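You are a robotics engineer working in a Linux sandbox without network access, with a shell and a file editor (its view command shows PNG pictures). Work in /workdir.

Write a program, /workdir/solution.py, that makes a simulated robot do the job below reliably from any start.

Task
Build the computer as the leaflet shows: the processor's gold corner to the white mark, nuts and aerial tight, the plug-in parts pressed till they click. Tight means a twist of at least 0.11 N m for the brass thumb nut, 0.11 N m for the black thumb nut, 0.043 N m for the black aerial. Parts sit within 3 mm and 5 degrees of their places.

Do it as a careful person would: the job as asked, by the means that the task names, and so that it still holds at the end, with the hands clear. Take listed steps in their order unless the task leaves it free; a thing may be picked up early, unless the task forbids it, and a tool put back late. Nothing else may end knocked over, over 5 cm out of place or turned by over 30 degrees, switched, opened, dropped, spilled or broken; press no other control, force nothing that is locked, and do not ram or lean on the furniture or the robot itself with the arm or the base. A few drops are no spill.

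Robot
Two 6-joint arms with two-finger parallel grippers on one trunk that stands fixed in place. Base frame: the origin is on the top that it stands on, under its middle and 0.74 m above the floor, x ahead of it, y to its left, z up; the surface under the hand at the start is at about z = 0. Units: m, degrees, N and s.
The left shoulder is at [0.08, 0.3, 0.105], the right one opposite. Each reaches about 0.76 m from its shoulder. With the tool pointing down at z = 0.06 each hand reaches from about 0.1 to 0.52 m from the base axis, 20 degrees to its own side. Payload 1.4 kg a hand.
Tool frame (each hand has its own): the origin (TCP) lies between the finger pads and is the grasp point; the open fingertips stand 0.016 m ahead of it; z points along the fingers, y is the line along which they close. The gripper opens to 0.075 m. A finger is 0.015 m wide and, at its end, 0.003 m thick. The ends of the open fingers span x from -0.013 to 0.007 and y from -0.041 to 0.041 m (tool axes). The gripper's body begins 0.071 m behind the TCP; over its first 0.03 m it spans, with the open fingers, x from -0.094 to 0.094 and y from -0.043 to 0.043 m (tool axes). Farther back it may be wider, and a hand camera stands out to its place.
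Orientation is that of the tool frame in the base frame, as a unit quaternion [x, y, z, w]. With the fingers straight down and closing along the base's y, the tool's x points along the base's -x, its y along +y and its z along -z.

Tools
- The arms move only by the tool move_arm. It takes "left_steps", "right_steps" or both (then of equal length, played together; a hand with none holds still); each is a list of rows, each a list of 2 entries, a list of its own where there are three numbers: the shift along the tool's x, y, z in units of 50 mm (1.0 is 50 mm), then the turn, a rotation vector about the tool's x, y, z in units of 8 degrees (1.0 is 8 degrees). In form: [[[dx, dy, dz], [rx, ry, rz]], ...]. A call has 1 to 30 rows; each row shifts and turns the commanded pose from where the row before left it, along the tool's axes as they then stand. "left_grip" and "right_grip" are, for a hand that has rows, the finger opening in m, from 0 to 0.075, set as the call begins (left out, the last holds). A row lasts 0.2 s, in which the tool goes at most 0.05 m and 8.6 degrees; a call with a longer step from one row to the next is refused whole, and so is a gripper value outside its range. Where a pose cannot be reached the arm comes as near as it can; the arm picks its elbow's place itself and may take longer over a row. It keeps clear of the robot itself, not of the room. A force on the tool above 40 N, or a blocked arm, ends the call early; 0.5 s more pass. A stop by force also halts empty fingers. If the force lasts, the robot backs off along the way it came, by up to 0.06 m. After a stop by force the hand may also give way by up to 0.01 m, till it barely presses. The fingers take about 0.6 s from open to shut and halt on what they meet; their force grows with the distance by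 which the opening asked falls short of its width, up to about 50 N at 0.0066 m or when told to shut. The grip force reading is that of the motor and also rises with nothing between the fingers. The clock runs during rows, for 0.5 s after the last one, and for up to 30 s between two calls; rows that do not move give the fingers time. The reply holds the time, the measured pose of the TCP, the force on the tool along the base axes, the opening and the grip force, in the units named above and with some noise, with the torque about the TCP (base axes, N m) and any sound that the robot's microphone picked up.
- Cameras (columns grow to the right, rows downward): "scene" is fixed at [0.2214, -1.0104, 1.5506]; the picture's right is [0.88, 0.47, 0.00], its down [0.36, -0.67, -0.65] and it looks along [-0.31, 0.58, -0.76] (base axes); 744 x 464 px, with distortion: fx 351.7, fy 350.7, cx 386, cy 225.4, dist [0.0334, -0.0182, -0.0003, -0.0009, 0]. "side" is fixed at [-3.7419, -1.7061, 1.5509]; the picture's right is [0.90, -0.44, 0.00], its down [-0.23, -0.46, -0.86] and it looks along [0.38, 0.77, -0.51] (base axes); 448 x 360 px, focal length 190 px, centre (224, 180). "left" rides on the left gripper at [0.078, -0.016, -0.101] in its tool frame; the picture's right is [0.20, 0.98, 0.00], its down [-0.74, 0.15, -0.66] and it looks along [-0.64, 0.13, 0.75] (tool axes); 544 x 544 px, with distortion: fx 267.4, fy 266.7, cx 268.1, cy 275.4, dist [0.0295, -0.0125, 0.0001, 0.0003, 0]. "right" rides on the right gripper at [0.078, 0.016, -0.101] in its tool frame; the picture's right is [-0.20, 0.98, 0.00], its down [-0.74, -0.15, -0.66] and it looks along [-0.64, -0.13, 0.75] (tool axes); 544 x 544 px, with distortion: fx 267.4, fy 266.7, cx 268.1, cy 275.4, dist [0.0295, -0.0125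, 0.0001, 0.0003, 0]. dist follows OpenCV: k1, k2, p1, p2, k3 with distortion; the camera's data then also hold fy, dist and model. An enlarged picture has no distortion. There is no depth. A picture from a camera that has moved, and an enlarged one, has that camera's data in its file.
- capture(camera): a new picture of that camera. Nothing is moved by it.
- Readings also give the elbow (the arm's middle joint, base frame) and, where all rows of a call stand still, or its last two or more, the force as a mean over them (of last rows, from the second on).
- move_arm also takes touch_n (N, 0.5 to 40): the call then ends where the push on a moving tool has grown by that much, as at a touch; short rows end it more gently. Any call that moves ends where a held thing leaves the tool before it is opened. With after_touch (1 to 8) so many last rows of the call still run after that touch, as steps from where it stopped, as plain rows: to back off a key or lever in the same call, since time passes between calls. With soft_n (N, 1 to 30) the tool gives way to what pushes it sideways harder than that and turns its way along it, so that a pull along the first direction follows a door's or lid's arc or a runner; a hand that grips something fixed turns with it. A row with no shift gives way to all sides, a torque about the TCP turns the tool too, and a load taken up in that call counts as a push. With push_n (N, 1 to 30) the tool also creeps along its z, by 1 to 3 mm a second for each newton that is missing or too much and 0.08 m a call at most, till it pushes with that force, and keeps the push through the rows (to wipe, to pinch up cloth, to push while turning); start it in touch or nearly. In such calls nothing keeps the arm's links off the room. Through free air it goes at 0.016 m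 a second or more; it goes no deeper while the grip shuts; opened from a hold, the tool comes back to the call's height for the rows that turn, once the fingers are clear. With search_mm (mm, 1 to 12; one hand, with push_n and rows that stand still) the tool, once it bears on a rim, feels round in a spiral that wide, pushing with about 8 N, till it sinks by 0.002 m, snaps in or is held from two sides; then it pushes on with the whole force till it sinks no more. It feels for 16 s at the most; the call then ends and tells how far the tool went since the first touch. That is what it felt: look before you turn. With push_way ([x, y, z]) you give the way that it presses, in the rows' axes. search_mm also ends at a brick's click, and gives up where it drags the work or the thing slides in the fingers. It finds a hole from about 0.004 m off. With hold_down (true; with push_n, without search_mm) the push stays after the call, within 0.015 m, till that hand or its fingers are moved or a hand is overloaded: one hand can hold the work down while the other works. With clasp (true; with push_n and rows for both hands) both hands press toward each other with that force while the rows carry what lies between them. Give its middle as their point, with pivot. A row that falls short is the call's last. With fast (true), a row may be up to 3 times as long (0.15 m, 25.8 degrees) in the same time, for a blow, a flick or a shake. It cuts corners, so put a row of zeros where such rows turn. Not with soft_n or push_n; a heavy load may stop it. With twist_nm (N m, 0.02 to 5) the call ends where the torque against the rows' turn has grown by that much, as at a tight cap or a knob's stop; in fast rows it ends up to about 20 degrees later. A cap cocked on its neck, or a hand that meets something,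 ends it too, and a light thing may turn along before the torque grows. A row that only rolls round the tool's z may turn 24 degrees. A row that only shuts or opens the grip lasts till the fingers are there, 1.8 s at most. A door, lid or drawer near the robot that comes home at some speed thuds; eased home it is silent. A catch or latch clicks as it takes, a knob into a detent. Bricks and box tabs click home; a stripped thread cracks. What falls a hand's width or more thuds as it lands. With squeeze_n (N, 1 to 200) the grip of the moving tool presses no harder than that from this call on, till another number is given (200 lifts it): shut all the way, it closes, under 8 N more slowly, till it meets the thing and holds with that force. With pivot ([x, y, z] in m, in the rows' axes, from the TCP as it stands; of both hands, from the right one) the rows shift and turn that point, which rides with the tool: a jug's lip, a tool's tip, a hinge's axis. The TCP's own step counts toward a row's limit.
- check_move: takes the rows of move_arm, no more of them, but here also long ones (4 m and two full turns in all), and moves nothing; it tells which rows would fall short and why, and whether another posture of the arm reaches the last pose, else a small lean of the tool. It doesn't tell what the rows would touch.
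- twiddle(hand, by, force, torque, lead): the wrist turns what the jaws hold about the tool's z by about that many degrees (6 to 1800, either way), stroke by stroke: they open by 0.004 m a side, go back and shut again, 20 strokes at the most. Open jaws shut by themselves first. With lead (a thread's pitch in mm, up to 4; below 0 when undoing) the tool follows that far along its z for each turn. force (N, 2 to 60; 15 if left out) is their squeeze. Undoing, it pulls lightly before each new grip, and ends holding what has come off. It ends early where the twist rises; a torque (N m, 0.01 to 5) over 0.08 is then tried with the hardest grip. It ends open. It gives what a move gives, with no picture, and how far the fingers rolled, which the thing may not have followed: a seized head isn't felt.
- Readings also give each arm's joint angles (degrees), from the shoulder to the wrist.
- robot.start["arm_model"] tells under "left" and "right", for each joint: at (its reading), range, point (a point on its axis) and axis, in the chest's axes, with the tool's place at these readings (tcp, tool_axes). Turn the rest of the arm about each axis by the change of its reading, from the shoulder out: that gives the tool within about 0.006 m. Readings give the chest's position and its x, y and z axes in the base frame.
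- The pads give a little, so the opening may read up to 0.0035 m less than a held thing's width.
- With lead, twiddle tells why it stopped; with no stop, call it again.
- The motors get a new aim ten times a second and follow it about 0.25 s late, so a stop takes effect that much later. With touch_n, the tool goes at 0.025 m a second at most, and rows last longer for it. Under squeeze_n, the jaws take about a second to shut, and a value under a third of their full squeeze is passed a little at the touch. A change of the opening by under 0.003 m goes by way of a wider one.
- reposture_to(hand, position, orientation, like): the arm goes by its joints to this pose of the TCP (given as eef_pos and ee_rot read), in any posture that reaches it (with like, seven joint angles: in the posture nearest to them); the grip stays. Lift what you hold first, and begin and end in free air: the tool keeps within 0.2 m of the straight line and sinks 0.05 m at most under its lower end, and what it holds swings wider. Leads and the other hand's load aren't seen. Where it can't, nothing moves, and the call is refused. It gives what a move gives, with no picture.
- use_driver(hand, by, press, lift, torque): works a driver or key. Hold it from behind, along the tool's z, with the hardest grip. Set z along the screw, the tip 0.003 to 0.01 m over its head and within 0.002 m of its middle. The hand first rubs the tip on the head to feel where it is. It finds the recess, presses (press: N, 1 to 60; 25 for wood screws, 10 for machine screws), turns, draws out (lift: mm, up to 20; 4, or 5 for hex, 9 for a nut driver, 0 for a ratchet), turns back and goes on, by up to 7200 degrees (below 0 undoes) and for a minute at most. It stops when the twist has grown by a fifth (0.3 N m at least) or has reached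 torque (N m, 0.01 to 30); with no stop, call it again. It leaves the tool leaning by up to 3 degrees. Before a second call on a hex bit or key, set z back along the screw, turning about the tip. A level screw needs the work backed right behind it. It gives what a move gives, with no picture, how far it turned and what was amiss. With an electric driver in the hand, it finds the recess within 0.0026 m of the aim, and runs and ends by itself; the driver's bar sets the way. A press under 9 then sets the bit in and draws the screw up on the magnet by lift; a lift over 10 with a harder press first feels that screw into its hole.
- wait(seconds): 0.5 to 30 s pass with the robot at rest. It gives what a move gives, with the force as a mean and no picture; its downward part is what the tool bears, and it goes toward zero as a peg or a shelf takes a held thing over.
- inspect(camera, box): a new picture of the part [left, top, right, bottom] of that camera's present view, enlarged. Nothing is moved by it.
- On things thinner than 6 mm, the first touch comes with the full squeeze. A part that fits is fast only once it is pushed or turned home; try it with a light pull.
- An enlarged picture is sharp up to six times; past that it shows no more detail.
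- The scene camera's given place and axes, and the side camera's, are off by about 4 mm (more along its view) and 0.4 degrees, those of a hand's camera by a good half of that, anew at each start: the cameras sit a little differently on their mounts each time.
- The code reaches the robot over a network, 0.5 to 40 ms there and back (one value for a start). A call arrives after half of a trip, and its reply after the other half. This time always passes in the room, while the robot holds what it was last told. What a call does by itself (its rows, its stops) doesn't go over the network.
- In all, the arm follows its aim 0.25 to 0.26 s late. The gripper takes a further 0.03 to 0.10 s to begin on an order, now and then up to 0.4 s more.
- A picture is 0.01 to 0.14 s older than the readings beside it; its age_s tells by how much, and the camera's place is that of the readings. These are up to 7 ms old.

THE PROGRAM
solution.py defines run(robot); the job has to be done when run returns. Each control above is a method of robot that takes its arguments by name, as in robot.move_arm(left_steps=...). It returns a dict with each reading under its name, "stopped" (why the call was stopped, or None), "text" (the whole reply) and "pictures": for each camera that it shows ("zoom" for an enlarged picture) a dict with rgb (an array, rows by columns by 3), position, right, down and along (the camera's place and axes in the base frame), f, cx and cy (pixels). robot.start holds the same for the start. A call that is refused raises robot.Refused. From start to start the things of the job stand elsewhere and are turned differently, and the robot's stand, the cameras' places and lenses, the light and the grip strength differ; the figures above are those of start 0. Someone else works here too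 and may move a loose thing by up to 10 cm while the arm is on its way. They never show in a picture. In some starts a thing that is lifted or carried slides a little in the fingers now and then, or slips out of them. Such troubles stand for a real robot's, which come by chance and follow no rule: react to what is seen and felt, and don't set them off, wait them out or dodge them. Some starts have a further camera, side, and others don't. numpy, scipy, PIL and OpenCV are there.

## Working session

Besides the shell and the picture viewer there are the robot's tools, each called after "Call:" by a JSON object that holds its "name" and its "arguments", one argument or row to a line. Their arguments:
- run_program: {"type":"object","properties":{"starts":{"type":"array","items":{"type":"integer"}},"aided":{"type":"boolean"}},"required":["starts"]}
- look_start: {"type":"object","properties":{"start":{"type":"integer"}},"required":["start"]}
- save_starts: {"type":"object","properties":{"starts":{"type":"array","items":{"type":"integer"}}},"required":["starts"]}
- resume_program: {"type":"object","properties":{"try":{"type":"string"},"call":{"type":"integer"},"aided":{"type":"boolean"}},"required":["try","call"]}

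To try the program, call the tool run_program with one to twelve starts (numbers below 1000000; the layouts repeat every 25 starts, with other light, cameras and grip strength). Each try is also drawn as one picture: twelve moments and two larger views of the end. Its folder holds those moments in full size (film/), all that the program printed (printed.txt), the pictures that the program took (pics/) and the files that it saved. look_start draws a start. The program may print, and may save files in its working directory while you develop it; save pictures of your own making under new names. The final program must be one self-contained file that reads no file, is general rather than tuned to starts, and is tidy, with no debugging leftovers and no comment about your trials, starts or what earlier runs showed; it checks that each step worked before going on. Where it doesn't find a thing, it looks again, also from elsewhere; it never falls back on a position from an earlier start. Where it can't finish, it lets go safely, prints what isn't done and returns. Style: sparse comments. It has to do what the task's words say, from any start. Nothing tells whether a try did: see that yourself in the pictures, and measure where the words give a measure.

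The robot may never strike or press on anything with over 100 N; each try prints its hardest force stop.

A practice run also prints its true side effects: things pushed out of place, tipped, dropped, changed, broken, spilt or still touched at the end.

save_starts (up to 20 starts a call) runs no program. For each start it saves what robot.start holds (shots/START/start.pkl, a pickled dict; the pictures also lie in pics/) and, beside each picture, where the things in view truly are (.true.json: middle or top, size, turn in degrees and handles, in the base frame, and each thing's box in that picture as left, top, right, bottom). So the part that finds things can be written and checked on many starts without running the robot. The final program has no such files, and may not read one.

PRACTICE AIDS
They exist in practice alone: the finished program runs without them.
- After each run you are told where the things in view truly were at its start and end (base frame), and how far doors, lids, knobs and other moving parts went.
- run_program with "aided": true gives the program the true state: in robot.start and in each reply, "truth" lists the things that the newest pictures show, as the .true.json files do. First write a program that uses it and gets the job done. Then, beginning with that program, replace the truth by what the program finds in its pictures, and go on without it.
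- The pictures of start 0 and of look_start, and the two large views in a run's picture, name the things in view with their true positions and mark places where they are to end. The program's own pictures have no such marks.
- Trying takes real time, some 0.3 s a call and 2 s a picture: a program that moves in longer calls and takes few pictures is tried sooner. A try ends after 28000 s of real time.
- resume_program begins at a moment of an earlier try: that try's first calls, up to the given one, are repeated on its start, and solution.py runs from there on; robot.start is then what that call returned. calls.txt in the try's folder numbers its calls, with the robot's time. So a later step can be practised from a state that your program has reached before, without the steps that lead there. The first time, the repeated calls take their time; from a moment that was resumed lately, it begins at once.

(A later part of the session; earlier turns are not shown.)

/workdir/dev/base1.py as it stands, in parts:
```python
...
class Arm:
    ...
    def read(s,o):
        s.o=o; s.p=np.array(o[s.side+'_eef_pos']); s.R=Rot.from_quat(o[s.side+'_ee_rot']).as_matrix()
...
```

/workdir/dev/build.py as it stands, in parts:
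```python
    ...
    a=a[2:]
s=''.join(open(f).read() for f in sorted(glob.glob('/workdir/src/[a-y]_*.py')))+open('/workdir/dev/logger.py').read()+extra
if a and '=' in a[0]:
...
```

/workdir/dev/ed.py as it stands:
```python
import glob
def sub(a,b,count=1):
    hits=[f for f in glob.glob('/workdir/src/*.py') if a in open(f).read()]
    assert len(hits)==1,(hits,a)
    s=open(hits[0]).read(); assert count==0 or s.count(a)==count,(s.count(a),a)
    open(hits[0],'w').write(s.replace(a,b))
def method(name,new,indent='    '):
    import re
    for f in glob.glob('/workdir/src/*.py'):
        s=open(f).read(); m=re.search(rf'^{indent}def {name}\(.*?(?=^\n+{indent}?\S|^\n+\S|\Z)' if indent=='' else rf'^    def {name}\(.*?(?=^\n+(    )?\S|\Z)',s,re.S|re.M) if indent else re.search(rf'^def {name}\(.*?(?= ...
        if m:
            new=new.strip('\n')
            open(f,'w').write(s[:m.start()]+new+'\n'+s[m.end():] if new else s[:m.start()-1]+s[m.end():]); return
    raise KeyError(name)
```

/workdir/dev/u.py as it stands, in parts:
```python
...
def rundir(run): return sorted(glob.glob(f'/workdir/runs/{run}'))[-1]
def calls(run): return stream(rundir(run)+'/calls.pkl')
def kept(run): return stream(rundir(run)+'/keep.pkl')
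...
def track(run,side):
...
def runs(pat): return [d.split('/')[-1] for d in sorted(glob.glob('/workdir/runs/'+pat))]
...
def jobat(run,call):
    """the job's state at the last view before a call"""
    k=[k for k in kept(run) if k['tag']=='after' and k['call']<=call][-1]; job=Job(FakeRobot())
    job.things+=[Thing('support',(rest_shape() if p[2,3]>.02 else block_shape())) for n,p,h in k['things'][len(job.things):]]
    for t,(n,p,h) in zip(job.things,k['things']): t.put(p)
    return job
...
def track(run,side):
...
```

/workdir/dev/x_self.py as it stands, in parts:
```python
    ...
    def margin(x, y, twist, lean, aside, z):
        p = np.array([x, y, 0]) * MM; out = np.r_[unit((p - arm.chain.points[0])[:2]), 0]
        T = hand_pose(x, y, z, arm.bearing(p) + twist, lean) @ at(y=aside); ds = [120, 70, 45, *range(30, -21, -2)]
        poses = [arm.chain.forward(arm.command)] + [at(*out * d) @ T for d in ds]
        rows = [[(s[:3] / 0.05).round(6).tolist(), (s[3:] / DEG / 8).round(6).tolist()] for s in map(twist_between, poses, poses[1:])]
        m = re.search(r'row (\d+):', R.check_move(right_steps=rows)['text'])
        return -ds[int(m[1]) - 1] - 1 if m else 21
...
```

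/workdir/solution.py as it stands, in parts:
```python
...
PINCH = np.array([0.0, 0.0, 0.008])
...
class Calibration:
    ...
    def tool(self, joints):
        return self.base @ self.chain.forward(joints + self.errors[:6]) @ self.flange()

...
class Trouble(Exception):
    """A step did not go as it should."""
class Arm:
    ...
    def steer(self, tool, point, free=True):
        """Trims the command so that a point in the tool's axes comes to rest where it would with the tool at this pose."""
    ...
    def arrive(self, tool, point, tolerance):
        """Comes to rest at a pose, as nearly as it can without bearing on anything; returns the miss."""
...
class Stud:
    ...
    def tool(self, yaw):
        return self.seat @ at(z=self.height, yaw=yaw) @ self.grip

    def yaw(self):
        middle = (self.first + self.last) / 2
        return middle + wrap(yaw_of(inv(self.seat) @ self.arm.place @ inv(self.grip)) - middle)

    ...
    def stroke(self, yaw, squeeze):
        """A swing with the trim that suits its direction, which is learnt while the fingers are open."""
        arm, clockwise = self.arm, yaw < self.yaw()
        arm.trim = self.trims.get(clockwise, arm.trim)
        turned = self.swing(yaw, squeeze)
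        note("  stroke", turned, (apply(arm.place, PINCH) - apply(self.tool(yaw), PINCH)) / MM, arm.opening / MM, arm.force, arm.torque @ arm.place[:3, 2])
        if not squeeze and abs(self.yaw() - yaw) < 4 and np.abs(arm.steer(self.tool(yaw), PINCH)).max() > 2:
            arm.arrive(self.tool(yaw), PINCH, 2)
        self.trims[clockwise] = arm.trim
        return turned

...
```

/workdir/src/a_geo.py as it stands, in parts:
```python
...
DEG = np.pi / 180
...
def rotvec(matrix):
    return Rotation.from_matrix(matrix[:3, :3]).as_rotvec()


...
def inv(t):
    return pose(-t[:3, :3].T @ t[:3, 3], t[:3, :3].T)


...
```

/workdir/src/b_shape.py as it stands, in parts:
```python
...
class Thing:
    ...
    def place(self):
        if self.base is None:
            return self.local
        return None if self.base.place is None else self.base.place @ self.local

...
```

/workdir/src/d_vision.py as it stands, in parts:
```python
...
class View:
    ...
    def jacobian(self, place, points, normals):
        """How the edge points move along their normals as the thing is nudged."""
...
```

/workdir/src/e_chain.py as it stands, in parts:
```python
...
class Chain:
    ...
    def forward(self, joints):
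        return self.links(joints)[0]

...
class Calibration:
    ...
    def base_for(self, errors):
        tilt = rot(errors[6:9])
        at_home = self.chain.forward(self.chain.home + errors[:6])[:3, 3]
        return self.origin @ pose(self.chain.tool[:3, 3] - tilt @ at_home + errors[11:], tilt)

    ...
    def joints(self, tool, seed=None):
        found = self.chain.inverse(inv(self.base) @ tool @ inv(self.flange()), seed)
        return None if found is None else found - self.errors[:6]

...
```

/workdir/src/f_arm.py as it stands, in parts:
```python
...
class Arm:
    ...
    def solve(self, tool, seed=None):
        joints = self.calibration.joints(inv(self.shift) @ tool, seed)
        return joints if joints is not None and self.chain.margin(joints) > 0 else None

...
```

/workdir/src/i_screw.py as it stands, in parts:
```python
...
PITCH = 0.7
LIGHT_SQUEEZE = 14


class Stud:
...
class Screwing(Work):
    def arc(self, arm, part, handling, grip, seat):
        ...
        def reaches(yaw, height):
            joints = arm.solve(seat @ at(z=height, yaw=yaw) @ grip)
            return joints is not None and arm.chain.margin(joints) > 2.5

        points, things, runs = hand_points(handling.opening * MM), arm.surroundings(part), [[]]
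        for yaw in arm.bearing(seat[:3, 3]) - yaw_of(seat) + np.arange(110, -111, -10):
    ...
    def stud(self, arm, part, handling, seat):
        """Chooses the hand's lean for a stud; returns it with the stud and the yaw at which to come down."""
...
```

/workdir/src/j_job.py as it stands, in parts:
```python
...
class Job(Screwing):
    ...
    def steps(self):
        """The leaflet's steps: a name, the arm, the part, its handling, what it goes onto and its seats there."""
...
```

```bash
cd /workdir && ./py <<'E'
from u import *
np.set_printoptions(precision=1,suppress=True,linewidth=170)
for r,a,b in (('036_start115',466,488),('036_start117',436,447)):
    ch,out=track(r,'right')
    for n,c,m,q0,o in out:
        if a<=n<=b: print(n,round(o['t'],1),c,(m-c).round(2).tolist())
C=calls('036_start115')
print(C[470][2]); print(C[470][3]['text'][:900])
E
```

```text
466 688.4 [ 50.1  35.5  65.8  46.1  81.1 -16. ] [-0.11, 0.14, -0.1, 0.69, 0.05, -0.12]
467 689.3 [ 50.1  35.4  66.8  45.3  81.1 -15.9] [-0.08, 0.14, -0.73, 1.21, 0.1, -0.09]
468 690.8 [ 50.1  36.2  66.5  47.6  81.3 -15.9] [0.02, -1.06, 0.25, -1.76, 0.05, 0.06]
470 692.8 [ 55.7  52.4  35.1  78.1 114.6  76.5] [-0.05, -1.34, 0.31, -1.78, -0.18, -0.28]
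471 695.4 [ 47.4  49.7  39.7  74.   64.6 -68.5] [0.13, -1.62, 1.89, -2.95, 0.03, -0.02]
472 696.3 [ 47.4  50.6  38.3  75.9  64.6 -68.3] [0.08, -0.41, 1.79, -2.07, 0.04, -0.06]
473 697.4 [ 47.3  51.6  34.3  78.9  64.6 -68.5] [0.4, -0.12, 0.08, -6.32, -1.09, 0.76]
474 698.5 [ 47.3  50.7  37.6  76.6  64.6 -68.5] [0.15, 0.63, -1.17, -2.73, -0.73, 0.04]
475 699.5 [ 47.5  50.2  38.7  76.7  65.2 -68.3] [0.1, 0.23, 0.28, -2.5, -0.08, 0.18]
476 700.4 [ 47.4  49.6  39.8  76.3  65.2 -68.5] [0.16, 0.99, -1.0, -1.9, -0.04, 0.22]
477 703.7 [ 55.7  52.4  35.2  78.1 114.6  76.5] [-0.09, -1.99, 3.3, -2.73, -0.13, -0.19]
478 706.3 [ 47.3  49.   40.7  76.   65.1 -68.5] [-0.24, -1.69, 0.87, -3.66, 0.94, -0.08]
479 707.2 [ 47.3  50.6  38.3  77.9  64.1 -68.4] [-0.32, 0.15, 0.59, -3.72, 0.47, -0.29]
480 708.3 [ 47.5  50.5  36.4  79.8  64.1 -68.2] [-0.08, 0.69, -0.09, -5.86, 0.33, 1.77]
481 709.4 [ 47.5  49.6  39.7  77.4  64.1 -68.2] [-0.01, 0.91, -1.11, -2.79, 0.25, 0.71]
482 710.3 [ 47.3  49.5  40.   77.5  64.  -68.9] [0.05, 0.54, -0.34, -3.03, 0.15, 0.19]
483 713.7 [ 55.7  52.3  35.3  78.  114.6  76.5] [-0.18, -2.19, 3.49, -2.8, -0.16, -0.41]
484 716.4 [ 47.1  49.6  39.8  77.5  64.  -68.9] [-0.75, -2.08, 1.29, -2.74, 2.18, -0.02]
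485 717.4 [ 47.4  50.1  39.5  77.7  63.4 -69. ] [-0.13, -0.24, 0.06, -3.06, 1.02, 0.12]
486 720.7 [ 55.7  52.6  34.5  78.6 114.6  76.5] [-0.09, -1.47, 0.88, -1.84, -0.3, -0.02]
487 723.5 [ 47.4  50.1  39.8  77.4  63.4 -68.8] [-0.99, -1.89, 0.07, -3.11, 2.42, -0.21]
488 724.4 [ 47.5  51.4  37.9  78.3  62.7 -68.8] [-0.27, -0.45, 1.15, -4.22, 0.41, -0.09]
437 652.2 [ 55.6  51.8  37.9  77.8 118.2  74. ] [-0.19, -0.52, 0.84, -0.33, -0.27, -0.38]
438 655.0 [ 43.3  51.1  39.1  76.7  56.3 -73.6] [0.17, -1.13, 1.71, -1.48, 0.13, 0.39]
439 656.2 [ 43.1  50.6  40.3  76.3  56.3 -73.8] [0.18, -0.59, 1.76, -1.1, 0.2, 0.42]
440 657.1 [ 43.1  52.2  35.2  79.8  56.3 -73.9] [0.25, -0.99, 1.27, -1.07, 0.25, 0.64]
441 658.3 [ 43.1  51.4  38.4  77.4  56.3 -73.9] [0.17, -0.15, 1.25, -0.58, 0.22, 0.54]
442 659.2 [ 43.1  52.9  33.6  80.8  56.3 -73.9] [0.13, -0.73, 0.4, -0.54, 0.13, 0.28]
443 660.4 [ 43.1  52.   36.9  78.4  56.3 -73.9] [0.17, -0.0, 0.6, -0.3, 0.27, 0.43]
444 663.7 [ 55.6  51.8  38.   77.7 118.2  74. ] [-0.33, -0.65, 0.46, -0.2, 0.09, -0.53]
445 666.3 [ 43.1  51.8  37.4  78.1  56.3 -73.9] [0.13, -0.79, 2.24, -1.17, 0.21, 0.14]
446 669.6 [ 55.6  51.8  38.1  77.6 118.2  74. ] [-0.23, -0.64, 0.31, -0.21, 0.57, -0.74]
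447 672.3 [ 43.1  52.   37.   78.2  56.3 -73.7] [0.03, -1.16, 2.86, -1.6, 0.11, 0.16]
{'right_steps': [[[0.0, 0.0, 0.0], [0.0, -0.0, -0.0]], [[-0.294, -0.008, -0.13], [0.99, -0.40375, 2.00625]], [[-0.002, 0.036000000000000004, 0.016], [0.9675, -0.01625, 2.035]], [[0.012, 0.034, 0.03], [0.9725000000000001, -0.00875, 2.035]], [[0.024, 0.024, 0.044], [0.9825, -0.007500000000000001, 2.035]], [[0.032, 0.008, 0.054], [0.9887500000000001, -0.0125, 2.0324999999999998]], [[0.0, 0.0, -0.0], [0.0, 0.0, 0.0]]], 'squeeze_n': 14, 'fast': True, 'right_grip': 0.0}
t: 692.8
left_eef_pos: [0.2092, 0.425, 0.2096]
left_ee_rot: [-0.372, 0.923, 0.048, 0.091]
left_contact_force: [0.6, 0.2, 0.0]
left_ft_torque: [0.0, -0.03, 0.02]
left_opening: 0.0696
left_finger_force: 0.0
left_joint angles: [-39.1, -14.3, 0.0, 96.4, 86.3, 92.1, 4.6]
left_elbow: [0.025, 0.2719, 0.3612]
right_eef_pos: [0.3821, 0.1191, 0.1106]
right_ee_rot: [0.203, 0.945, 0.048, 0.25]
right_contact_force: [-7.4, -11.7, -4.9]
right_ft_torque: [0.06, 0.0, 0.11]
right_opening: 0.019
right_finger_force: 16.7
right_joint angles: [55.7, 50.9, 0.0, 35.7, 76.3, 114.4, 76.2]
right_elbow: [0.1871, -0.1141, 0.2709]
right joints allow a turn about the tool's z of: [40.0, -10.0]
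chest position: [-0.0001, 0.0, 0.105]
chest axes: [[1.0, 0.0, 0.0], [0.0, 1.0, 0.0], [0.0, 0.0, 1.0]]
```

```bash
cd /workdir && cat src/e_chain.py | sed -n 1,133p; sed -n 70,120p dev/logger.py; ls runs/036_start115/film
```

```text
# ---------------------------------------------------------------- kinematics

MOVING_JOINTS = [0, 1, 3, 4, 5, 6]
STIFFNESS = np.array([80.0, 80.0, 80.0, 10.0, 10.0, 10.0])
MOTOR = np.array([(x, y, z) for x, y in ring(36, 30) for z in range(0, 66, 8)]) * MM


class Chain:
    """One arm's joints, as the robot describes them."""

    def __init__(self, model, chest):
        self.home = np.array(model["at"])[MOVING_JOINTS] * DEG
        self.limits = np.array(model["range"])[MOVING_JOINTS] * DEG
        self.points = np.array(model["point"])[MOVING_JOINTS] + chest
        self.axes = unit(np.array(model["axis"])[MOVING_JOINTS])
        self.tool = pose(np.array(model["tcp"]) + chest, Rotation.from_matrix(np.array(model["tool_axes"]).T).as_matrix())

    def links(self, joints):
        """The tool's pose, and each joint's axis and point."""
        moved, axes, points = np.eye(4), [], []
        for axis, point, angle in zip(self.axes, self.points, joints - self.home):
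            axes.append(moved[:3, :3] @ axis)
            points.append(apply(moved, point))
            turn = rot(axis * angle)
            moved = moved @ pose(point - turn @ point, turn)
        return moved @ self.tool, np.array(axes), np.array(points)

    def forward(self, joints):
        return self.links(joints)[0]

    def motor(self, joints):
        """Points round the motor that stands out from the wrist."""
        _, axes, points = self.links(joints)
        return points[4] + MOTOR @ np.array([axes[3], np.cross(axes[3], axes[4]), -axes[4]])

    def jacobian(self, joints):
        tool, axes, points = self.links(joints)
        return np.vstack([np.cross(axes, tool[:3, 3] - points).T, axes.T])

    def inverse(self, target, seed=None):
        joints = self.home.copy() if seed is None else seed.copy()
        for _ in range(30):
            tool, axes, points = self.links(joints)
            error = np.r_[target[:3, 3] - tool[:3, 3], cv2.Rodrigues(target[:3, :3] @ tool[:3, :3].T)[0].ravel()]
            if np.abs(error).max() < 2e-5:
                return wrap(joints, 2 * np.pi)
            jacobian = np.vstack([np.cross(axes, tool[:3, 3] - points).T, axes.T])
            step = jacobian.T @ np.linalg.solve(jacobian @ jacobian.T + 1e-6 * np.eye(6), error)
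            joints = joints + step * min(1, 0.3 / np.abs(step).max())
        return None

    def margin(self, joints):
        """Degrees to the nearest joint limit or to a stretched elbow."""
        return min((joints - self.limits[:, 0]).min(), (self.limits[:, 1] - joints).min(), (joints[2] - 26 * DEG) / 2) / DEG


class Calibration:
    """Learns from sights of still things how the true tool pose differs from the motors' readings."""

    DOUBT = np.r_[np.array([0.5, 0.5, 0.5, 1.8, 1.8, 1.8, 0.3, 0.3, 0.1, 0.2, 0.2]) * DEG, np.full(3, 1.5 * MM)]
    SAG = np.r_[np.array([0, 0.4, 0.3, -0.6, 0, 0, 0, -1.0, 0, 0, 0]) * DEG, np.zeros(3)]
    PLAY = np.linalg.inv(spread(0.5, 0.5, 0.5, 0.17, 0.17, 0.17))

    def __init__(self, chain):
        self.chain = chain
        self.errors = self.SAG.copy()
        self.origin = np.eye(4)
        self.base = self.base_for(self.errors)
        self.marks = {}
        self.sights = []

    def base_for(self, errors):
        tilt = rot(errors[6:9])
        at_home = self.chain.forward(self.chain.home + errors[:6])[:3, 3]
        return self.origin @ pose(self.chain.tool[:3, 3] - tilt @ at_home + errors[11:], tilt)

    def flange(self):
        return pose(rotation=rot([*self.errors[9:11], 0]))

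    def tool(self, joints):
        return self.base @ self.chain.forward(joints + self.errors[:6]) @ self.flange()

    def joints(self, tool, seed=None):
        found = self.chain.inverse(inv(self.base) @ tool @ inv(self.flange()), seed)
        return None if found is None else found - self.errors[:6]

    def add(self, name, place, prior, joints, seen, info):
        """Takes in that the thing near place was seen at this pose in the tool frame."""
        self.marks.setdefault(name, [place, place, prior])
        self.sights.append((name, joints, seen, np.linalg.inv(info + spread(20, 20, 20, 5, 5, 5))))
        for _ in range(2):
            self.improve()

    def agree(self, name, place):
        """Takes over the other arm's idea of where a thing stands."""
        self.origin = place @ inv(self.marks[name][0]) @ self.origin
        self.marks[name][:2] = place, place
        self.base = self.base_for(self.errors)

    def improve(self):
        count, names = len(self.errors), list(self.marks)
        normal, pull = np.zeros((count + 6 * len(names),) * 2), np.zeros(count + 6 * len(names))
        normal[:count, :count] = np.diag(self.DOUBT ** -2)
        pull[:count] = (self.SAG - self.errors) / self.DOUBT ** 2
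        spans = {name: slice(count + 6 * k, count + 6 * k + 6) for k, name in enumerate(names)}
        for name, (place, anchor, prior) in self.marks.items():
            normal[spans[name], spans[name]] = prior
            pull[spans[name]] = prior @ twist_between(place, anchor)
        at_home = self.chain.jacobian(self.chain.home)[:3]
        for name, joints, seen, doubt in self.sights:
            place, tool = self.marks[name][0], self.tool(joints)
            measured = place @ inv(seen)
            miss = np.r_[measured[:3, 3] - tool[:3, 3], rotvec(measured[:3, :3] @ tool[:3, :3].T)]
            carried = np.block([[place[:3, :3], np.cross(place[:3, :3].T, tool[:3, 3] - place[:3, 3]).T],
                                [np.zeros((3, 3)), place[:3, :3]]])
            slope = np.zeros((6, len(pull)))
            slope[:, :6] = self.chain.jacobian(joints)
            slope[:3, :6] -= at_home
            slope[:, 6:9] = np.vstack([np.cross(np.eye(3), tool[:3, 3] - self.chain.tool[:3, 3]).T, np.eye(3)])
            slope[3:, 9:11] = tool[:3, :2]
            slope[:3, 11:count] = np.eye(3)
            slope[:, spans[name]] = -carried
            weight = np.linalg.inv(carried @ doubt @ carried.T + self.PLAY)
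            weight /= 1 + miss @ weight @ miss / 100
            normal += slope.T @ weight @ slope
            pull += slope.T @ weight @ miss
        step = np.linalg.solve(normal, pull)
        self.errors = self.errors + step[:count]
        self.base = self.base_for(self.errors)
        for name, mark in self.marks.items():
            mark[0] = nudged(mark[0], step[spans[name]])
00_0s.png
01_52s.png
02_132s.png
03_187s.png
04_293s.png
05_454s.png
06_693s.png
07_900s.png
08_1107s.png
09_1299s.png
10_1598s.png
11_1899s.png
```

```bash
cd /workdir && grep -n "def jobat" -A14 dev/u.py; ./py <<'E'
from u import *
np.set_printoptions(precision=1,suppress=True,linewidth=170)
for r in runs('036_*')+runs('035_*'):
    try:
        j=jobat(r,330)
        print(r[-3:],j.right.calibration.errors[:6]/DEG,j.left.calibration.errors[:6]/DEG)
    except Exception as e: print(r,e)
E
```

```text
280:def jobat(run,call):
281-    """the job's state at the last view before a call"""
282-    k=[k for k in kept(run) if k['tag']=='after' and k['call']<=call][-1]; job=Job(FakeRobot())
283-    job.things+=[Thing('support',(rest_shape() if p[2,3]>.02 else block_shape())) for n,p,h in k['things'][len(job.things):]]
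284-    for t,(n,p,h) in zip(job.things,k['things']): t.put(p)
285-    return job
286-FakeRobot.check_move=lambda s,**k:{'text':''}
287-def track(run,side):
288-    C=calls(run); s=C[0][3]; ch=Chain(s['arm_model'][side],np.array(s['chest position']))
289-    rd=lambda o:pose(o[side+'_eef_pos'],Rotation.from_quat(o[side+'_ee_rot']).as_matrix())
290-    T=rd(s); out=[]
291-    for n,name,kw,o in C[1:]:
292-        if name=='reposture_to' and kw['hand']==side: T=pose(kw['position'],Rotation.from_quat(kw['orientation']).as_matrix())
293-        if side+'_steps' in kw and name=='move_arm' and 'text' in o:
294-            for a,b in kw[side+'_steps']: T=T@pose(np.array(a)*.05,rot(np.array(b)*8*DEG))
112 [ 0.   0.4  0.3 -0.6  0.   0. ] [ 0.   0.4  0.3 -0.6  0.   0. ]
113 [ 0.   0.4  0.3 -0.6  0.   0. ] [ 0.   0.4  0.3 -0.6  0.   0. ]
114 [ 0.   0.4  0.3 -0.6  0.   0. ] [ 0.   0.4  0.3 -0.6  0.   0. ]
115 [ 0.   0.4  0.3 -0.6  0.   0. ] [ 0.   0.4  0.3 -0.6  0.   0. ]
116 [ 0.   0.4  0.3 -0.6  0.   0. ] [ 0.   0.4  0.3 -0.6  0.   0. ]
117 [ 0.   0.4  0.3 -0.6  0.   0. ] [ 0.   0.4  0.3 -0.6  0.   0. ]
118 [ 0.   0.4  0.3 -0.6  0.   0. ] [ 0.   0.4  0.3 -0.6  0.   0. ]
119 [ 0.   0.4  0.3 -0.6  0.   0. ] [ 0.   0.4  0.3 -0.6  0.   0. ]
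120 [ 0.   0.4  0.3 -0.6  0.   0. ] [ 0.   0.4  0.3 -0.6  0.   0. ]
121 [ 0.   0.4  0.3 -0.6  0.   0. ] [ 0.   0.4  0.3 -0.6  0.   0. ]
122 [ 0.   0.4  0.3 -0.6  0.   0. ] [ 0.   0.4  0.3 -0.6  0.   0. ]
123 [ 0.   0.4  0.3 -0.6  0.   0. ] [ 0.   0.4  0.3 -0.6  0.   0. ]
100 [ 0.   0.4  0.3 -0.6  0.   0. ] [ 0.   0.4  0.3 -0.6  0.   0. ]
101 [ 0.   0.4  0.3 -0.6  0.   0. ] [ 0.   0.4  0.3 -0.6  0.   0. ]
102 [ 0.   0.4  0.3 -0.6  0.   0. ] [ 0.   0.4  0.3 -0.6  0.   0. ]
103 [ 0.   0.4  0.3 -0.6  0.   0. ] [ 0.   0.4  0.3 -0.6  0.   0. ]
104 [ 0.   0.4  0.3 -0.6  0.   0. ] [ 0.   0.4  0.3 -0.6  0.   0. ]
105 [ 0.   0.4  0.3 -0.6  0.   0. ] [ 0.   0.4  0.3 -0.6  0.   0. ]
106 [ 0.   0.4  0.3 -0.6  0.   0. ] [ 0.   0.4  0.3 -0.6  0.   0. ]
107 [ 0.   0.4  0.3 -0.6  0.   0. ] [ 0.   0.4  0.3 -0.6  0.   0. ]
108 [ 0.   0.4  0.3 -0.6  0.   0. ] [ 0.   0.4  0.3 -0.6  0.   0. ]
109 [ 0.   0.4  0.3 -0.6  0.   0. ] [ 0.   0.4  0.3 -0.6  0.   0. ]
110 [ 0.   0.4  0.3 -0.6  0.   0. ] [ 0.   0.4  0.3 -0.6  0.   0. ]
111 [ 0.   0.4  0.3 -0.6  0.   0. ] [ 0.   0.4  0.3 -0.6  0.   0. ]
```

View /workdir/runs/036_start115/film/06_693s.png

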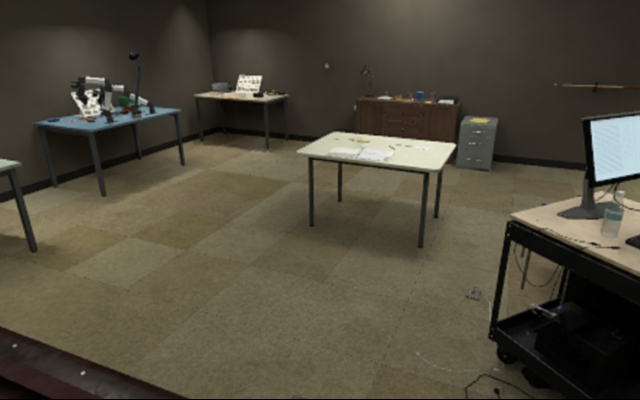

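```bash
cd /workdir && sed -n 70,100p dev/logger.py; grep -n "state" dev/logger.py | head; ./py <<'E'
from u import *
np.set_printoptions(precision=1,suppress=True,linewidth=170)
for r in runs('036_*')+runs('035_*'):
    ch,out=track(r,'right')
    A=np.array([np.r_[n,c,m] for n,c,m,q0,o in out]); s=A[:,4]>72
    k=[k for k in kept(r) if k['tag']=='view' and k['side']=='right'][-1]
    true=k['camera']@inv(k['mount']); rd=ch.forward(k['joints'])
    dq=np.linalg.solve(ch.jacobian(k['joints'])[3:,3:],rotvec(true[:3,:3]@rd[:3,:3].T))/DEG
    e=A[s,10]-A[s,4]; i=np.argmin(e)
    print(r[-3:],'off',dq,'n',s.sum(),'max c',A[s,4].max().round(1),'max m',A[s,10].max().round(1),'lag',np.percentile(e,[0,10,50]),int(A[s][i,0]),A[s][i,7:])
E
```

```text
112 off [ 1.2  1.2 -2.8] n 270 max c 86.4 max m 86.5 lag [-8.1 -0.7 -0. ] 173 [62.4 55.6 39.4 73.5 93.5 29.3]
113 off [ 2.8  1.9 -0.4] n 107 max c 84.4 max m 84.5 lag [-1.3 -0.4  0.1] 181 [ 65.2  54.7  34.7  80.2  83.4 -36.6]
114 off [ 3.2  0.2 -3.7] n 308 max c 85.2 max m 85.2 lag [-34.   -0.8  -0.1] 570 [ 53.3  33.8  69.2  44.8 106.9  32. ]
115 off [ 7.6  1.  -1. ] n 324 max c 85.2 max m 84.9 lag [-9.9 -3.5 -1.2] 172 [66.  52.7 43.1 65.6 92.9 17.7]
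116 off [-2.3  1.5 -3.6] n 129 max c 86.9 max m 87.1 lag [-0.9 -0.4  0.1] 280 [35.6 50.2 50.3 73.3 90.2 11.3]
117 off [3.6 3.  0.2] n 310 max c 85.9 max m 85.9 lag [-7.8 -1.1 -0.1] 174 [62.9 55.  39.  72.8 92.9 30.3]
118 off [-5.8 -1.1 -4.2] n 339 max c 86.2 max m 86.4 lag [-1.  -0.5  0.1] 477 [ 52.8  52.2  39.3  77.9 119.3  63.4]
119 off [-2.   1.5 -1. ] n 279 max c 86.8 max m 86.7 lag [-2.5 -0.7 -0.1] 284 [35.5 50.9 48.7 71.2 90.7  9.4]
120 off [-0.9 -0.7 -0.2] n 277 max c 86.6 max m 86.2 lag [-1.9 -0.5 -0. ] 749 [36.3 17.6 79.4 81.6 90.2 -0.5]
121 off [-1.7  3.5  1. ] n 298 max c 86.6 max m 86.0 lag [-8.3 -0.7 -0. ] 213 [ 16.8  -6.7 112.8  72.7  91.2  57.1]
122 off [ 2.9 -0.9 -2.9] n 407 max c 86.5 max m 85.2 lag [-40.2  -1.   -0.1] 875 [50.9 30.2 75.9 38.1 92.4  5.8]
123 off [ 0.9  2.6 -1.1] n 119 max c 85.0 max m 84.8 lag [-7.6 -0.4  0. ] 188 [61.4 54.9 39.5 75.4 93.4 35. ]
100 off [-0.9  2.1 -0.7] n 441 max c 85.9 max m 88.1 lag [-0.7  0.1  2.7] 533 [ 37.8  45.6  56.   75.4  80.9 -68. ]
101 off [-0.8  1.3 -1.5] n 300 max c 87.6 max m 87.1 lag [-12.1  -1.2  -0.1] 638 [ 56.   41.3  56.1  70.8 101.4  44. ]
102 off [-1.6  1.5 -0.1] n 331 max c 86.4 max m 86.5 lag [-2.4 -0.8 -0.1] 602 [ 52.   51.3  39.1  77.  112.1  60. ]
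103 off [ 3.2 -1.9  2.7] n 270 max c 87.1 max m 87.5 lag [-17.1  -0.6   0.1] 381 [ 58.9   1.3 132.9  67.8  85.6   9. ]
104 off [ 0.3  0.3 -2. ] n 380 max c 85.5 max m 87.0 lag [-40.   -0.6   0.5] 600 [50.  34.  69.5 43.6 92.6  8.1]
105 off [ 3.6 -0.7  5.4] n 208 max c 85.9 max m 87.2 lag [-1.4 -0.5  0.5] 202 [ 65.9  49.3  40.5  75.4  81.  -49.2]
106 off [-2.3  1.9 -1.7] n 408 max c 86.7 max m 87.0 lag [-1.5 -0.4  0.2] 369 [ 37.8  45.2  56.9  74.8  80.6 -67.6]
107 off [-2.5  2.6 -4.1] n 350 max c 87.0 max m 87.3 lag [-24.2  -0.7  -0. ] 577 [48.6 41.8 56.9 56.  96.1 18. ]
108 off [ 2.4 -0.4  2.6] n 257 max c 85.6 max m 85.0 lag [-2.3 -1.7 -0.7] 783 [ 53.8  49.2  42.6  72.6 113.4  59.3]
109 off [-2.5  0.7 -0.3] n 346 max c 87.2 max m 87.4 lag [-21.2  -0.8  -0.1] 597 [ 51.8  39.5  62.5  51.9 110.4  34.6]
110 off [-5.3 -0.2  4.1] n 357 max c 85.9 max m 87.5 lag [-1.1  0.3  1.2] 38 [ 0.4 -0.4 85.3 83.1 90.1  0.1]
111 off [-1.7  1.1 -1.4] n 170 max c 86.6 max m 86.7 lag [-1.1 -0.3  0.7] 171 [ 62.6  51.3  47.1  81.4 102.6  89.4]
```

```bash
cd /workdir && grep -n ">>" runs/036_start115/log.txt | cut -c1-200 | head; ./py <<'E'
from u import *
np.set_printoptions(precision=1,suppress=True,linewidth=170)
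ch,out=track('036_start115','right')
A=np.array([np.r_[n,c,m] for n,c,m,q0,o in out])
for a in range(0,1400,70):
    s=(A[:,0]>=a)&(A[:,0]<a+70)
    if s.sum()>3: print(a,s.sum(),np.median(A[s,7:]-A[s,1:7],0).round(2).tolist(),np.median(A[s,1:7],0))
print()
for row in A[(A[:,0]>515)&(A[:,0]<560)][::2]: print(int(row[0]),row[1:7],(row[7:]-row[1:7]).round(1))
print()
for row in A[(A[:,0]>165)&(A[:,0]<200)][::2]: print(int(row[0]),row[1:7],(row[7:]-row[1:7]).round(1))
E
```

```text
99:[172] >> move_arm 283.2 stopped in row 10 (right hand): the held thing left the tool; the commanded pose is now the measured one 
102:[175] >> move_arm 289.9 stopped in row 11 (right hand): the held thing left the tool; the commanded pose is now the measured one 
342:[512] >> move_arm 761.2 stopped in row 3 (right hand): the force on the tool passed its limit at 40 N (the readings are from after the stop); the commanded pose is now the measured one 
344:[516] >> move_arm 765.7 stopped in row 4 (right hand): the force on the tool passed its limit at 40 N (the readings are from after the stop); the commanded pose is now the measured one 
653:[1015] >> move_arm 1434.4 None heard: snap
692:[1061] >> move_arm 1485.3 None heard: snap
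731:[1105] >> move_arm 1532.6 None heard: snap
772:[1151] >> move_arm 1581.4 None heard: snap
815:[1199] >> move_arm 1632.8 None heard: snap
852:[1241] >> move_arm 1678.5 None heard: snap
0 12 [-0.01, -0.12, 0.08, -0.36, -0.01, 0.13] [25.2 -0.4 84.8 84.3 89.7 -0. ]
70 14 [-0.08, -0.09, -0.12, 0.02, 0.11, -0.12] [ 11.7 -14.3 134.5  47.   84.7 -31.9]
140 57 [-0.05, 0.13, 0.06, 0.12, 0.04, -0.31] [ 68.6  48.6  50.2  74.9  83.4 -46.4]
210 41 [-0.03, -0.18, -0.01, 0.11, -0.06, -0.0] [-42.9   6.1 134.   48.   90.7 -52.5]
280 64 [-0.02, 0.13, -0.01, 0.12, 0.03, -0.18] [ 41.6  39.8  66.6  65.1  82.  -66.5]
420 44 [-0.06, 0.1, -0.01, -1.21, 0.02, 0.02] [ 47.5  36.2  61.3  58.   64.9 -68.3]
490 64 [-0.07, 0.18, -0.01, -1.43, -0.11, -0.04] [ 47.4  49.2  41.6  74.3  64.3 -68.5]
560 68 [-0.35, 0.23, -0.25, -1.94, 0.64, -0.46] [ 47.9  47.7  45.4  71.8  65.1 -58.5]
630 67 [-0.2, 0.19, -0.16, -2.16, 0.48, -0.47] [ 47.6  48.9  42.6  74.4  63.9 -68.3]
700 68 [-0.11, 0.31, -0.06, -1.66, 0.13, -0.17] [ 48.2  44.6  46.9  67.7  64.3 -63.4]
770 60 [-0.02, -0.01, 0.08, -0.01, -0.14, -0.16] [49.6 39.4 57.5 59.1 90.2 11.3]
840 61 [-0.05, 0.29, -0.11, 0.19, 0.02, -0.23] [ 61.8  40.5  55.1  76.2  84.1 -39.2]
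910 56 [0.05, 0.39, 0.09, -0.25, 0.04, -0.06] [ 49.4  29.4  78.9  62.8  88.1 -15.9]
980 15 [-0.05, 0.1, -0.21, 0.17, -0.13, -0.11] [ 9.2 17.3 97.  52.  92.1 18.1]
1050 51 [-0.01, 0.15, -0.23, 0.07, -0.07, -0.01] [46.3 30.6 76.3 59.6 95.2 47.2]
1120 53 [-0.07, 0.27, -0.12, 0.34, -0.1, -0.07] [ 44.9  -1.8 106.6  50.1 103.4  44.5]
1190 51 [-0.05, 0.14, -0.05, 0.08, -0.08, -0.07] [ 50.7   3.3 107.6  58.5  84.8 -23.9]
1260 53 [0.04, -0.11, -0.12, 0.07, 0.05, 0.05] [ 53.   46.4  45.1  62.4 112.2  50.5]
1330 67 [-0.04, -0.12, 0.18, -1.01, 0.25, -0.14] [ 40.8  42.4  45.   70.7  60.7 -58.3]

516 [ 47.   52.   28.8  79.1  63.8 -68.6] [ 0.2  0.9  6.1 -6.6 -0.6  2.8]
520 [ 49.8  36.2  55.3  55.9  81.1 -15.9] [-0.2  0.4 -1.2  0.2 -0.4 -0.5]
523 [ 50.   35.4  62.3  49.7  80.9 -15.9] [-0.3 -0.   0.2  0.  -0.3 -0.2]
525 [ 50.1  35.   66.1  46.4  81.  -15.8] [-0.1  0.4 -0.4  0.4 -0.3 -0.2]
527 [ 50.   35.   67.2  45.2  81.  -15.9] [-0.   0.4 -0.3  0.3 -0.1 -0.1]
529 [ 47.3  49.1  41.8  72.7  64.6 -68.6] [ 0.  -1.2  1.1 -2.3  0.2  0.2]
532 [ 47.3  47.9  44.4  71.   65.  -65.2] [ 0.1  0.7 -1.   0.1  0.  -0.2]
534 [ 47.5  45.2  49.3  66.2  66.2 -58.6] [-0.1  0.5 -0.3 -1.1 -0.2 -0.9]
536 [ 47.8  42.3  54.7  60.5  68.3 -49.8] [-0.2  0.1  0.4 -1.4 -0.3 -0.7]
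538 [ 48.2  39.9  58.9  55.8  70.8 -41.3] [-0.1  0.8 -0.7 -0.4 -0.4 -1. ]
540 [ 48.7  38.   62.3  51.9  73.7 -33. ] [-0.   0.2  0.3 -1.3 -0.2 -0.3]
542 [ 47.2  49.5  41.5  73.7  64.5 -68.5] [-0.  -1.3  0.3 -2.6  0.2 -0. ]
544 [ 47.3  51.3  36.5  78.2  64.4 -68.5] [-0.1 -0.9  1.3 -4.2  0.3  0. ]
546 [ 47.3  51.3  36.2  78.4  64.2 -68.6] [-0.1 -0.9  0.9 -4.4  0.4  0.1]
548 [ 55.6  51.8  36.6  77.3 114.5  76.4] [-0.  -0.5  1.  -1.6 -0.2  0. ]
550 [ 47.3  50.7  39.   77.3  63.9 -68.6] [-0.3  0.2  0.5 -3.1  0.7 -0.2]
552 [ 47.5  50.4  39.3  77.2  63.9 -68.4] [-0.2  0.4  0.5 -2.8  0.6  0. ]
554 [ 47.5  50.5  38.7  77.5  63.9 -68.5] [ 0.1  0.8 -0.5 -3.  -0.2  0.8]
556 [ 46.9  49.2  41.2  76.2  64.1 -68.9] [ 0.2  1.4 -1.8 -1.6 -0.3 -0.7]
559 [ 47.   46.2  46.8  71.   65.1 -62.8] [ 0.1  0.3  0.  -2.5 -0.5 -0.7]

166 [ 64.8  48.5  51.   75.6  96.8 112.6] [ 0.2  0.  -0.1  0.8  0.3 -0.4]
168 [ 64.8  48.5  51.1  75.5  96.8 112.6] [ 0.1 -0.  -0.4  1.1  0.  -0.3]
170 [ 64.8  48.5  51.   75.5  96.8 112.6] [-0.   0.1 -0.4  1.1  0.3 -0.6]
172 [ 64.8  48.5  51.   75.5  96.8 112.6] [  1.2   4.1  -7.9  -9.9  -3.9 -95. ]
175 [ 64.8  48.5  51.   75.5  96.8 112.6] [  0.9   4.1  -7.8  -9.7  -3.8 -91.1]
179 [  69.2   48.4   50.8   74.7   81.3 -100.5] [-0.1  0.1 -0.1  0.2 -0.2 -0.5]
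181 [ 69.2  48.7  50.2  74.1  81.2 -94.5] [-0.  -0.3  0.5  0.1  0.1 -1.2]
183 [ 69.2  49.2  49.4  73.3  81.2 -86.4] [-0.  -0.1 -0.1  0.6  0.1 -1.7]
185 [ 69.2  49.6  48.7  72.5  81.3 -78.3] [ 0.  -0.2  0.2  0.5  0.1 -2.2]
187 [ 69.1  50.1  47.8  71.8  81.6 -70.3] [-0.  -0.5  0.8  0.   0.1 -2.3]
189 [ 69.   50.5  47.   71.1  82.  -62.4] [ 0.  -0.4  0.7 -0.   0.1 -1.8]
191 [ 68.8  50.9  46.3  70.5  82.5 -54.5] [ 0.1 -0.4  0.7 -0.1  0.1 -2.4]
193 [ 68.6  51.3  45.7  69.9  83.2 -46.7] [ 0.2 -0.2  0.3  0.2  0.1 -3.2]
195 [ 68.6  51.4  45.2  70.1  83.4 -46.4] [ 0.1  0.3 -0.5  0.4  0.1 -0.1]
197 [ 68.8  49.8  39.1  75.3  83.9 -46.4] [-0.   0.3  0.3  0.   0.  -0.1]
```

```bash
cd /workdir && ./py <<'E'
from u import *
np.set_printoptions(precision=1,suppress=True,linewidth=170)
for r in runs('036_*')+runs('035_*')+runs('022_*'):
    ch,out=track(r,'right')
    A=np.array([np.r_[n,c,m] for n,c,m,q0,o in out])
    K=[k for k in kept(r) if k['tag']=='view' and k['side']=='right']
    dq=np.median([np.linalg.solve(ch.jacobian(k['joints'])[3:,3:],rotvec((k['camera']@inv(k['mount']))[:3,:3]@ch.forward(k['joints'])[:3,:3].T))/DEG for k in K[-20:]],0)
    o=''
    for s in ((A[:,4]>72)&(A[:,5]<70)&(np.abs(A[:,6]-A[:,12])<4),(A[:,4]>72)&(A[:,5]>110)&(np.abs(A[:,6]-A[:,12])<4)):
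        if s.sum()>3: o+=f' | n {s.sum()} cmd true {np.median(A[s,4:7],0)+dq} lag {np.median(A[s,10]-A[s,4]):.1f} max true {A[s,10].max()+dq[0]:.1f}'
    if o: print(r[-3:],dq,o)
E
```

```text
112 [ 1.2  1.3 -3. ]  | n 61 cmd true [ 76.9  59.4 -70.3] lag -0.2 max true 84.2 | n 35 cmd true [ 79.8 120.8  73.7] lag -0.4 max true 80.7
114 [ 3.2  0.2 -3.9]  | n 92 cmd true [ 80.9  60.2 -68. ] lag -0.4 max true 85.1 | n 26 cmd true [ 82.2 121.   74.8] lag -0.1 max true 83.8
115 [ 7.5  1.  -1.4]  | n 155 cmd true [ 83.1  64.6 -70. ] lag -2.1 max true 82.3 | n 40 cmd true [ 84.7 115.5  75. ] lag -1.8 max true 84.4
117 [3.6 3.  0.2]  | n 115 cmd true [ 81.   59.5 -73.3] lag -0.4 max true 84.7 | n 29 cmd true [ 81.3 121.2  74.2] lag -0.0 max true 84.1
118 [-6.  -1.  -4.4]  | n 74 cmd true [ 68.   59.1 -52.6] lag 0.1 max true 71.2 | n 38 cmd true [ 72.5 118.2  59.4] lag 0.2 max true 75.0
119 [-2.1  1.5 -1.3]  | n 67 cmd true [ 74.   64.4 -63.2] lag -0.2 max true 81.9 | n 18 cmd true [ 72.8 115.5  49.4] lag -0.5 max true 72.7
120 [-1.  -0.7 -0.3]  | n 44 cmd true [ 71.7  61.3 -62.4] lag 0.1 max true 78.0 | n 31 cmd true [ 76.5 118.9  62.2] lag -0.6 max true 81.8
121 [-1.6  3.6  0.8]  | n 26 cmd true [ 76.7  55.4 -63.8] lag -0.1 max true 78.9 | n 11 cmd true [ 74.1 124.2  60.7] lag -1.0 max true 74.0
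122 [ 3. -1. -3.]  | n 83 cmd true [ 80.8  59.8 -69. ] lag -0.5 max true 85.2 | n 24 cmd true [ 80.9 121.4  75.2] lag -0.8 max true 81.6
100 [-1.   1.9 -0.7]  | n 227 cmd true [ 76.6  66.3 -62.4] lag 3.5 max true 87.1 | n 24 cmd true [ 77.6 112.7  60.1] lag 4.1 max true 83.7
101 [-0.9  1.3 -1.6]  | n 44 cmd true [ 79.4  67.  -62. ] lag -0.0 max true 81.5 | n 39 cmd true [ 78.3 113.2  60.6] lag -1.0 max true 79.1
102 [-1.5  1.5 -0.3]  | n 52 cmd true [ 72.2  69.4 -51.4] lag 0.1 max true 82.6 | n 45 cmd true [ 77.7 113.   60.6] lag -0.5 max true 79.7
103 [ 3.2 -1.8  2.7]  | n 31 cmd true [ 76.6  67.6 -59.6] lag 0.0 max true 88.9 | n 49 cmd true [ 78.5 113.8  63.1] lag 0.3 max true 82.2
104 [ 0.1  0.7 -1.1]  | n 145 cmd true [ 79.2  58.8 -72.3] lag 1.4 max true 87.0 | n 34 cmd true [ 83.7 120.6  74.9] lag 0.2 max true 86.9
105 [ 3.6 -0.6  5.4]  | n 44 cmd true [ 79.9 114.   63.3] lag 0.8 max true 82.4
106 [-2.   2.3 -1.6]  | n 36 cmd true [ 78.9  70.2 -82. ] lag 1.0 max true 82.7 | n 40 cmd true [ 76.6 112.7  59.3] lag 1.7 max true 80.7
107 [-2.5  2.6 -4.1]  | n 57 cmd true [ 71.6  68.9 -52.8] lag -0.3 max true 82.4 | n 43 cmd true [ 77.7 112.7  59.1] lag -0.4 max true 79.5
108 [ 2.4 -0.4  2.6]  | n 29 cmd true [ 75.9  67.3 -60.5] lag -0.8 max true 76.3 | n 40 cmd true [ 76.3 113.4  62.3] lag -1.2 max true 76.8
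109 [-2.6  0.8 -0.3]  | n 44 cmd true [ 72.8  61.2 -63.2] lag -0.3 max true 75.9 | n 38 cmd true [ 70.8 118.5  60.7] lag -0.7 max true 75.5
110 [-5.   0.6  4.1]  | n 122 cmd true [ 76.   69.9 -82.7] lag 1.3 max true 80.9 | n 50 cmd true [ 73.3 118.1  60.6] lag 3.3 max true 82.1
rt2 [-1.5  1.6 -0.4]  | n 62 cmd true [ 77.3  61.  -63.3] lag 0.2 max true 83.4 | n 44 cmd true [ 80.4 120.8  72.9] lag -1.5 max true 82.2
t26 [-1.5  0.6 -1.1]  | n 57 cmd true [ 74.3  69.4 -68.9] lag 0.0 max true 83.2 | n 36 cmd true [ 77.6 112.4  60.7] lag -0.7 max true 79.5
t31 [-2.1  2.1 -1.6]  | n 83 cmd true [ 78.5  69.2 -64. ] lag 0.5 max true 84.7 | n 43 cmd true [ 75.6 112.7  60.2] lag -0.4 max true 78.4
t34 [-2.9  0.1  0.1]  | n 36 cmd true [ 74.1  60.3 -62.7] lag -0.1 max true 82.9 | n 24 cmd true [ 70.1 118.   61.5] lag -2.4 max true 70.5
t38 [ 2.8  1.6 -0.7]  | n 213 cmd true [ 84.5  61.  -62.5] lag -2.1 max true 85.7 | n 37 cmd true [ 79.5 121.   74.1] lag -1.1 max true 81.5
t40 [ 7.1  1.  -1. ]  | n 142 cmd true [ 83.1  64.9 -69.9] lag -2.2 max true 90.5 | n 55 cmd true [ 84.4 115.   74.6] lag -2.5 max true 85.7
t42 [3.6 2.8 0.3]  | n 80 cmd true [ 81.   59.1 -73.4] lag -0.7 max true 84.5 | n 36 cmd true [ 80.4 121.1  74.2] lag -0.8 max true 81.4
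t44 [-2.1  1.3 -1. ]  | n 81 cmd true [ 74.8  69.2 -51.8] lag -0.0 max true 83.6 | n 44 cmd true [ 74.9 113.1  60.2] lag -1.4 max true 77.9
t46 [-1.5  3.6  0.9]  | n 81 cmd true [ 79.4  66.7 -62.8] lag 0.1 max true 85.0 | n 11 cmd true [ 74.3 124.7  61.1] lag 0.3 max true 77.5
t48 [ 1.   2.6 -1.8]  | n 49 cmd true [ 82.2  59.1 -74.8] lag 0.2 max true 87.5 | n 36 cmd true [ 79.9 120.9  72.8] lag -0.5 max true 83.1
```

```bash
cd /workdir && grep -h "arcs" runs/036_start115/log.txt runs/036_start118/log.txt | cut -c1-120; python - <<'E'
import sys
sys.path.insert(0,'/workdir/dev')
from ed import *
sub("""            return joints is not None and arm.chain.margin(joints) > 2.5

""","""            return joints is not None and arm.chain.margin(joints) > 2.5 and joints[3] + arm.calibration.errors[3] < WRIST_BEND

""")
sub("""LIGHT_SQUEEZE = 14
""","""LIGHT_SQUEEZE = 14
WRIST_BEND = 80 * DEG
""")
E
./py <<'E'
from u import *
import re
r='036_start115'
L=open(rundir(r)+'/log.txt').read()
for m in re.finditer(r'\[(\d+)\] ===== (.*(nut|aerial).*) [\d.]+',L):
    print(m[2])
    for e in (-6,0,7.5):
        job=jobat(r,int(m[1])); job.right.calibration.errors[3]=e*DEG; job.right.calibration.base=job.right.calibration.base_for(job.right.calibration.errors)
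        s=[s for s in job.steps() if s[0]==m[2]][0]
        print('  ',e,job.stud(s[1],s[2],s[3],s[4].place@s[5])[0])
E
```

```text
[114] arcs [(174, -46), (174, -46), (164, -36), (164, -26), (154, -26)]
[199] arcs [(147, 27), (147, 27), (147, 27), (147, 37), (137, 37)]
[432] arcs [None, None, (109, -11), (119, -21), (129, -21)]
[517] arcs [None, None, (109, -11), (119, -21), (119, -21)]
[791] arcs [None, None, (109, -11), (119, -21), (119, -21)]
[828] arcs [(167, -53), (167, -43), (157, -33), (147, -33), (147, -23)]
[909] arcs [None, None, (109, -11), (119, -11), (119, -21)]
[1301] arcs [(94, -6), (104, -16), (114, -16), (114, -16)]
[113] arcs [None, (123, 3), (133, -7), (133, -17), (133, -17)]
[199] arcs [None, (107, 27), (117, 27), (117, 37), (117, 37)]
[400] arcs [None, None, None, (88, 8), (98, -12)]
[607] arcs [None, (107, 7), (117, -13), (127, -13), (127, -13)]
[710] arcs [None, None, None, (88, 8), (98, -12)]
[1097] arcs [None, (84, 4), (94, -6), (94, -16)]
brass nut A
arcs [None, (124, 4), (134, -6), (134, -16), (134, -16)]
   -6 20
arcs [None, (134, -6), (144, -16), (144, -16), (144, -16)]
   0 20
arcs [None, (144, -6), (144, -6), (144, -16), (144, -16)]
   7.5 14
brass nut B
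arcs [None, (107, 27), (117, 27), (117, 37), (117, 37)]
   -6 20
arcs [(147, 27), (127, 27), (127, 27), (117, 37), (117, 37)]
   0 8
arcs [(147, 27), (137, 27), (137, 27), (127, 37), (127, 37)]
   7.5 8
far black nut
arcs [None, None, None, (89, 9), (99, -11)]
   -6 32
arcs [None, None, (79, 19), (99, -1), (109, -11)]
   0 32
arcs [None, None, (99, 9), (109, -11), (119, -11)]
   7.5 26
near black nut
arcs [None, (107, 7), (117, -13), (127, -13), (127, -13)]
   -6 20
arcs [None, (117, -3), (127, -13), (127, -13), (127, -13)]
   0 20
arcs [None, (127, -3), (137, -13), (137, -13), (137, -13)]
   7.5 20
tightening the far black nut
arcs [None, None, None, (89, 9), (99, -11)]
   -6 32
arcs [None, None, (79, 19), (99, -1), (109, -11)]
   0 32
arcs [None, None, (99, 9), (109, -11), (119, -11)]
   7.5 26
aerial
arcs [None, (84, 4), (94, -6), (94, -16)]
   -6 38
arcs [(74, 14), (94, -6), (104, -16), (104, -16)]
   0 38
arcs [(84, 4), (104, -6), (104, -16), (104, -16)]
   7.5 32
```

```bash
cd /workdir && python - <<'E'
import sys
sys.path.insert(0,'/workdir/dev')
from ed import *
sub("""        if not squeeze and abs(self.yaw() - yaw) < 4 and np.abs(arm.steer(self.tool(yaw), PINCH)).max() > 2:
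            arm.arrive(self.tool(yaw), PINCH, 2)
""","""        if not squeeze and abs(self.yaw() - yaw) < 4:
            if np.abs(arm.steer(self.tool(yaw), PINCH)).max() > 2 and arm.arrive(self.tool(yaw), PINCH, 2) > 7:
                raise Trouble("the fingers have strayed from the stud")
""")
E
python dev/build.py && python dev/lint.py solution.py | grep -v "unused local"; df -h /workdir | tail -1; du -sh runs
```

```text
unused: ['t0']
self/arm attrs never set: []
/dev/vda        252G  7.4G   74G  10% /
5.5G	runs
```

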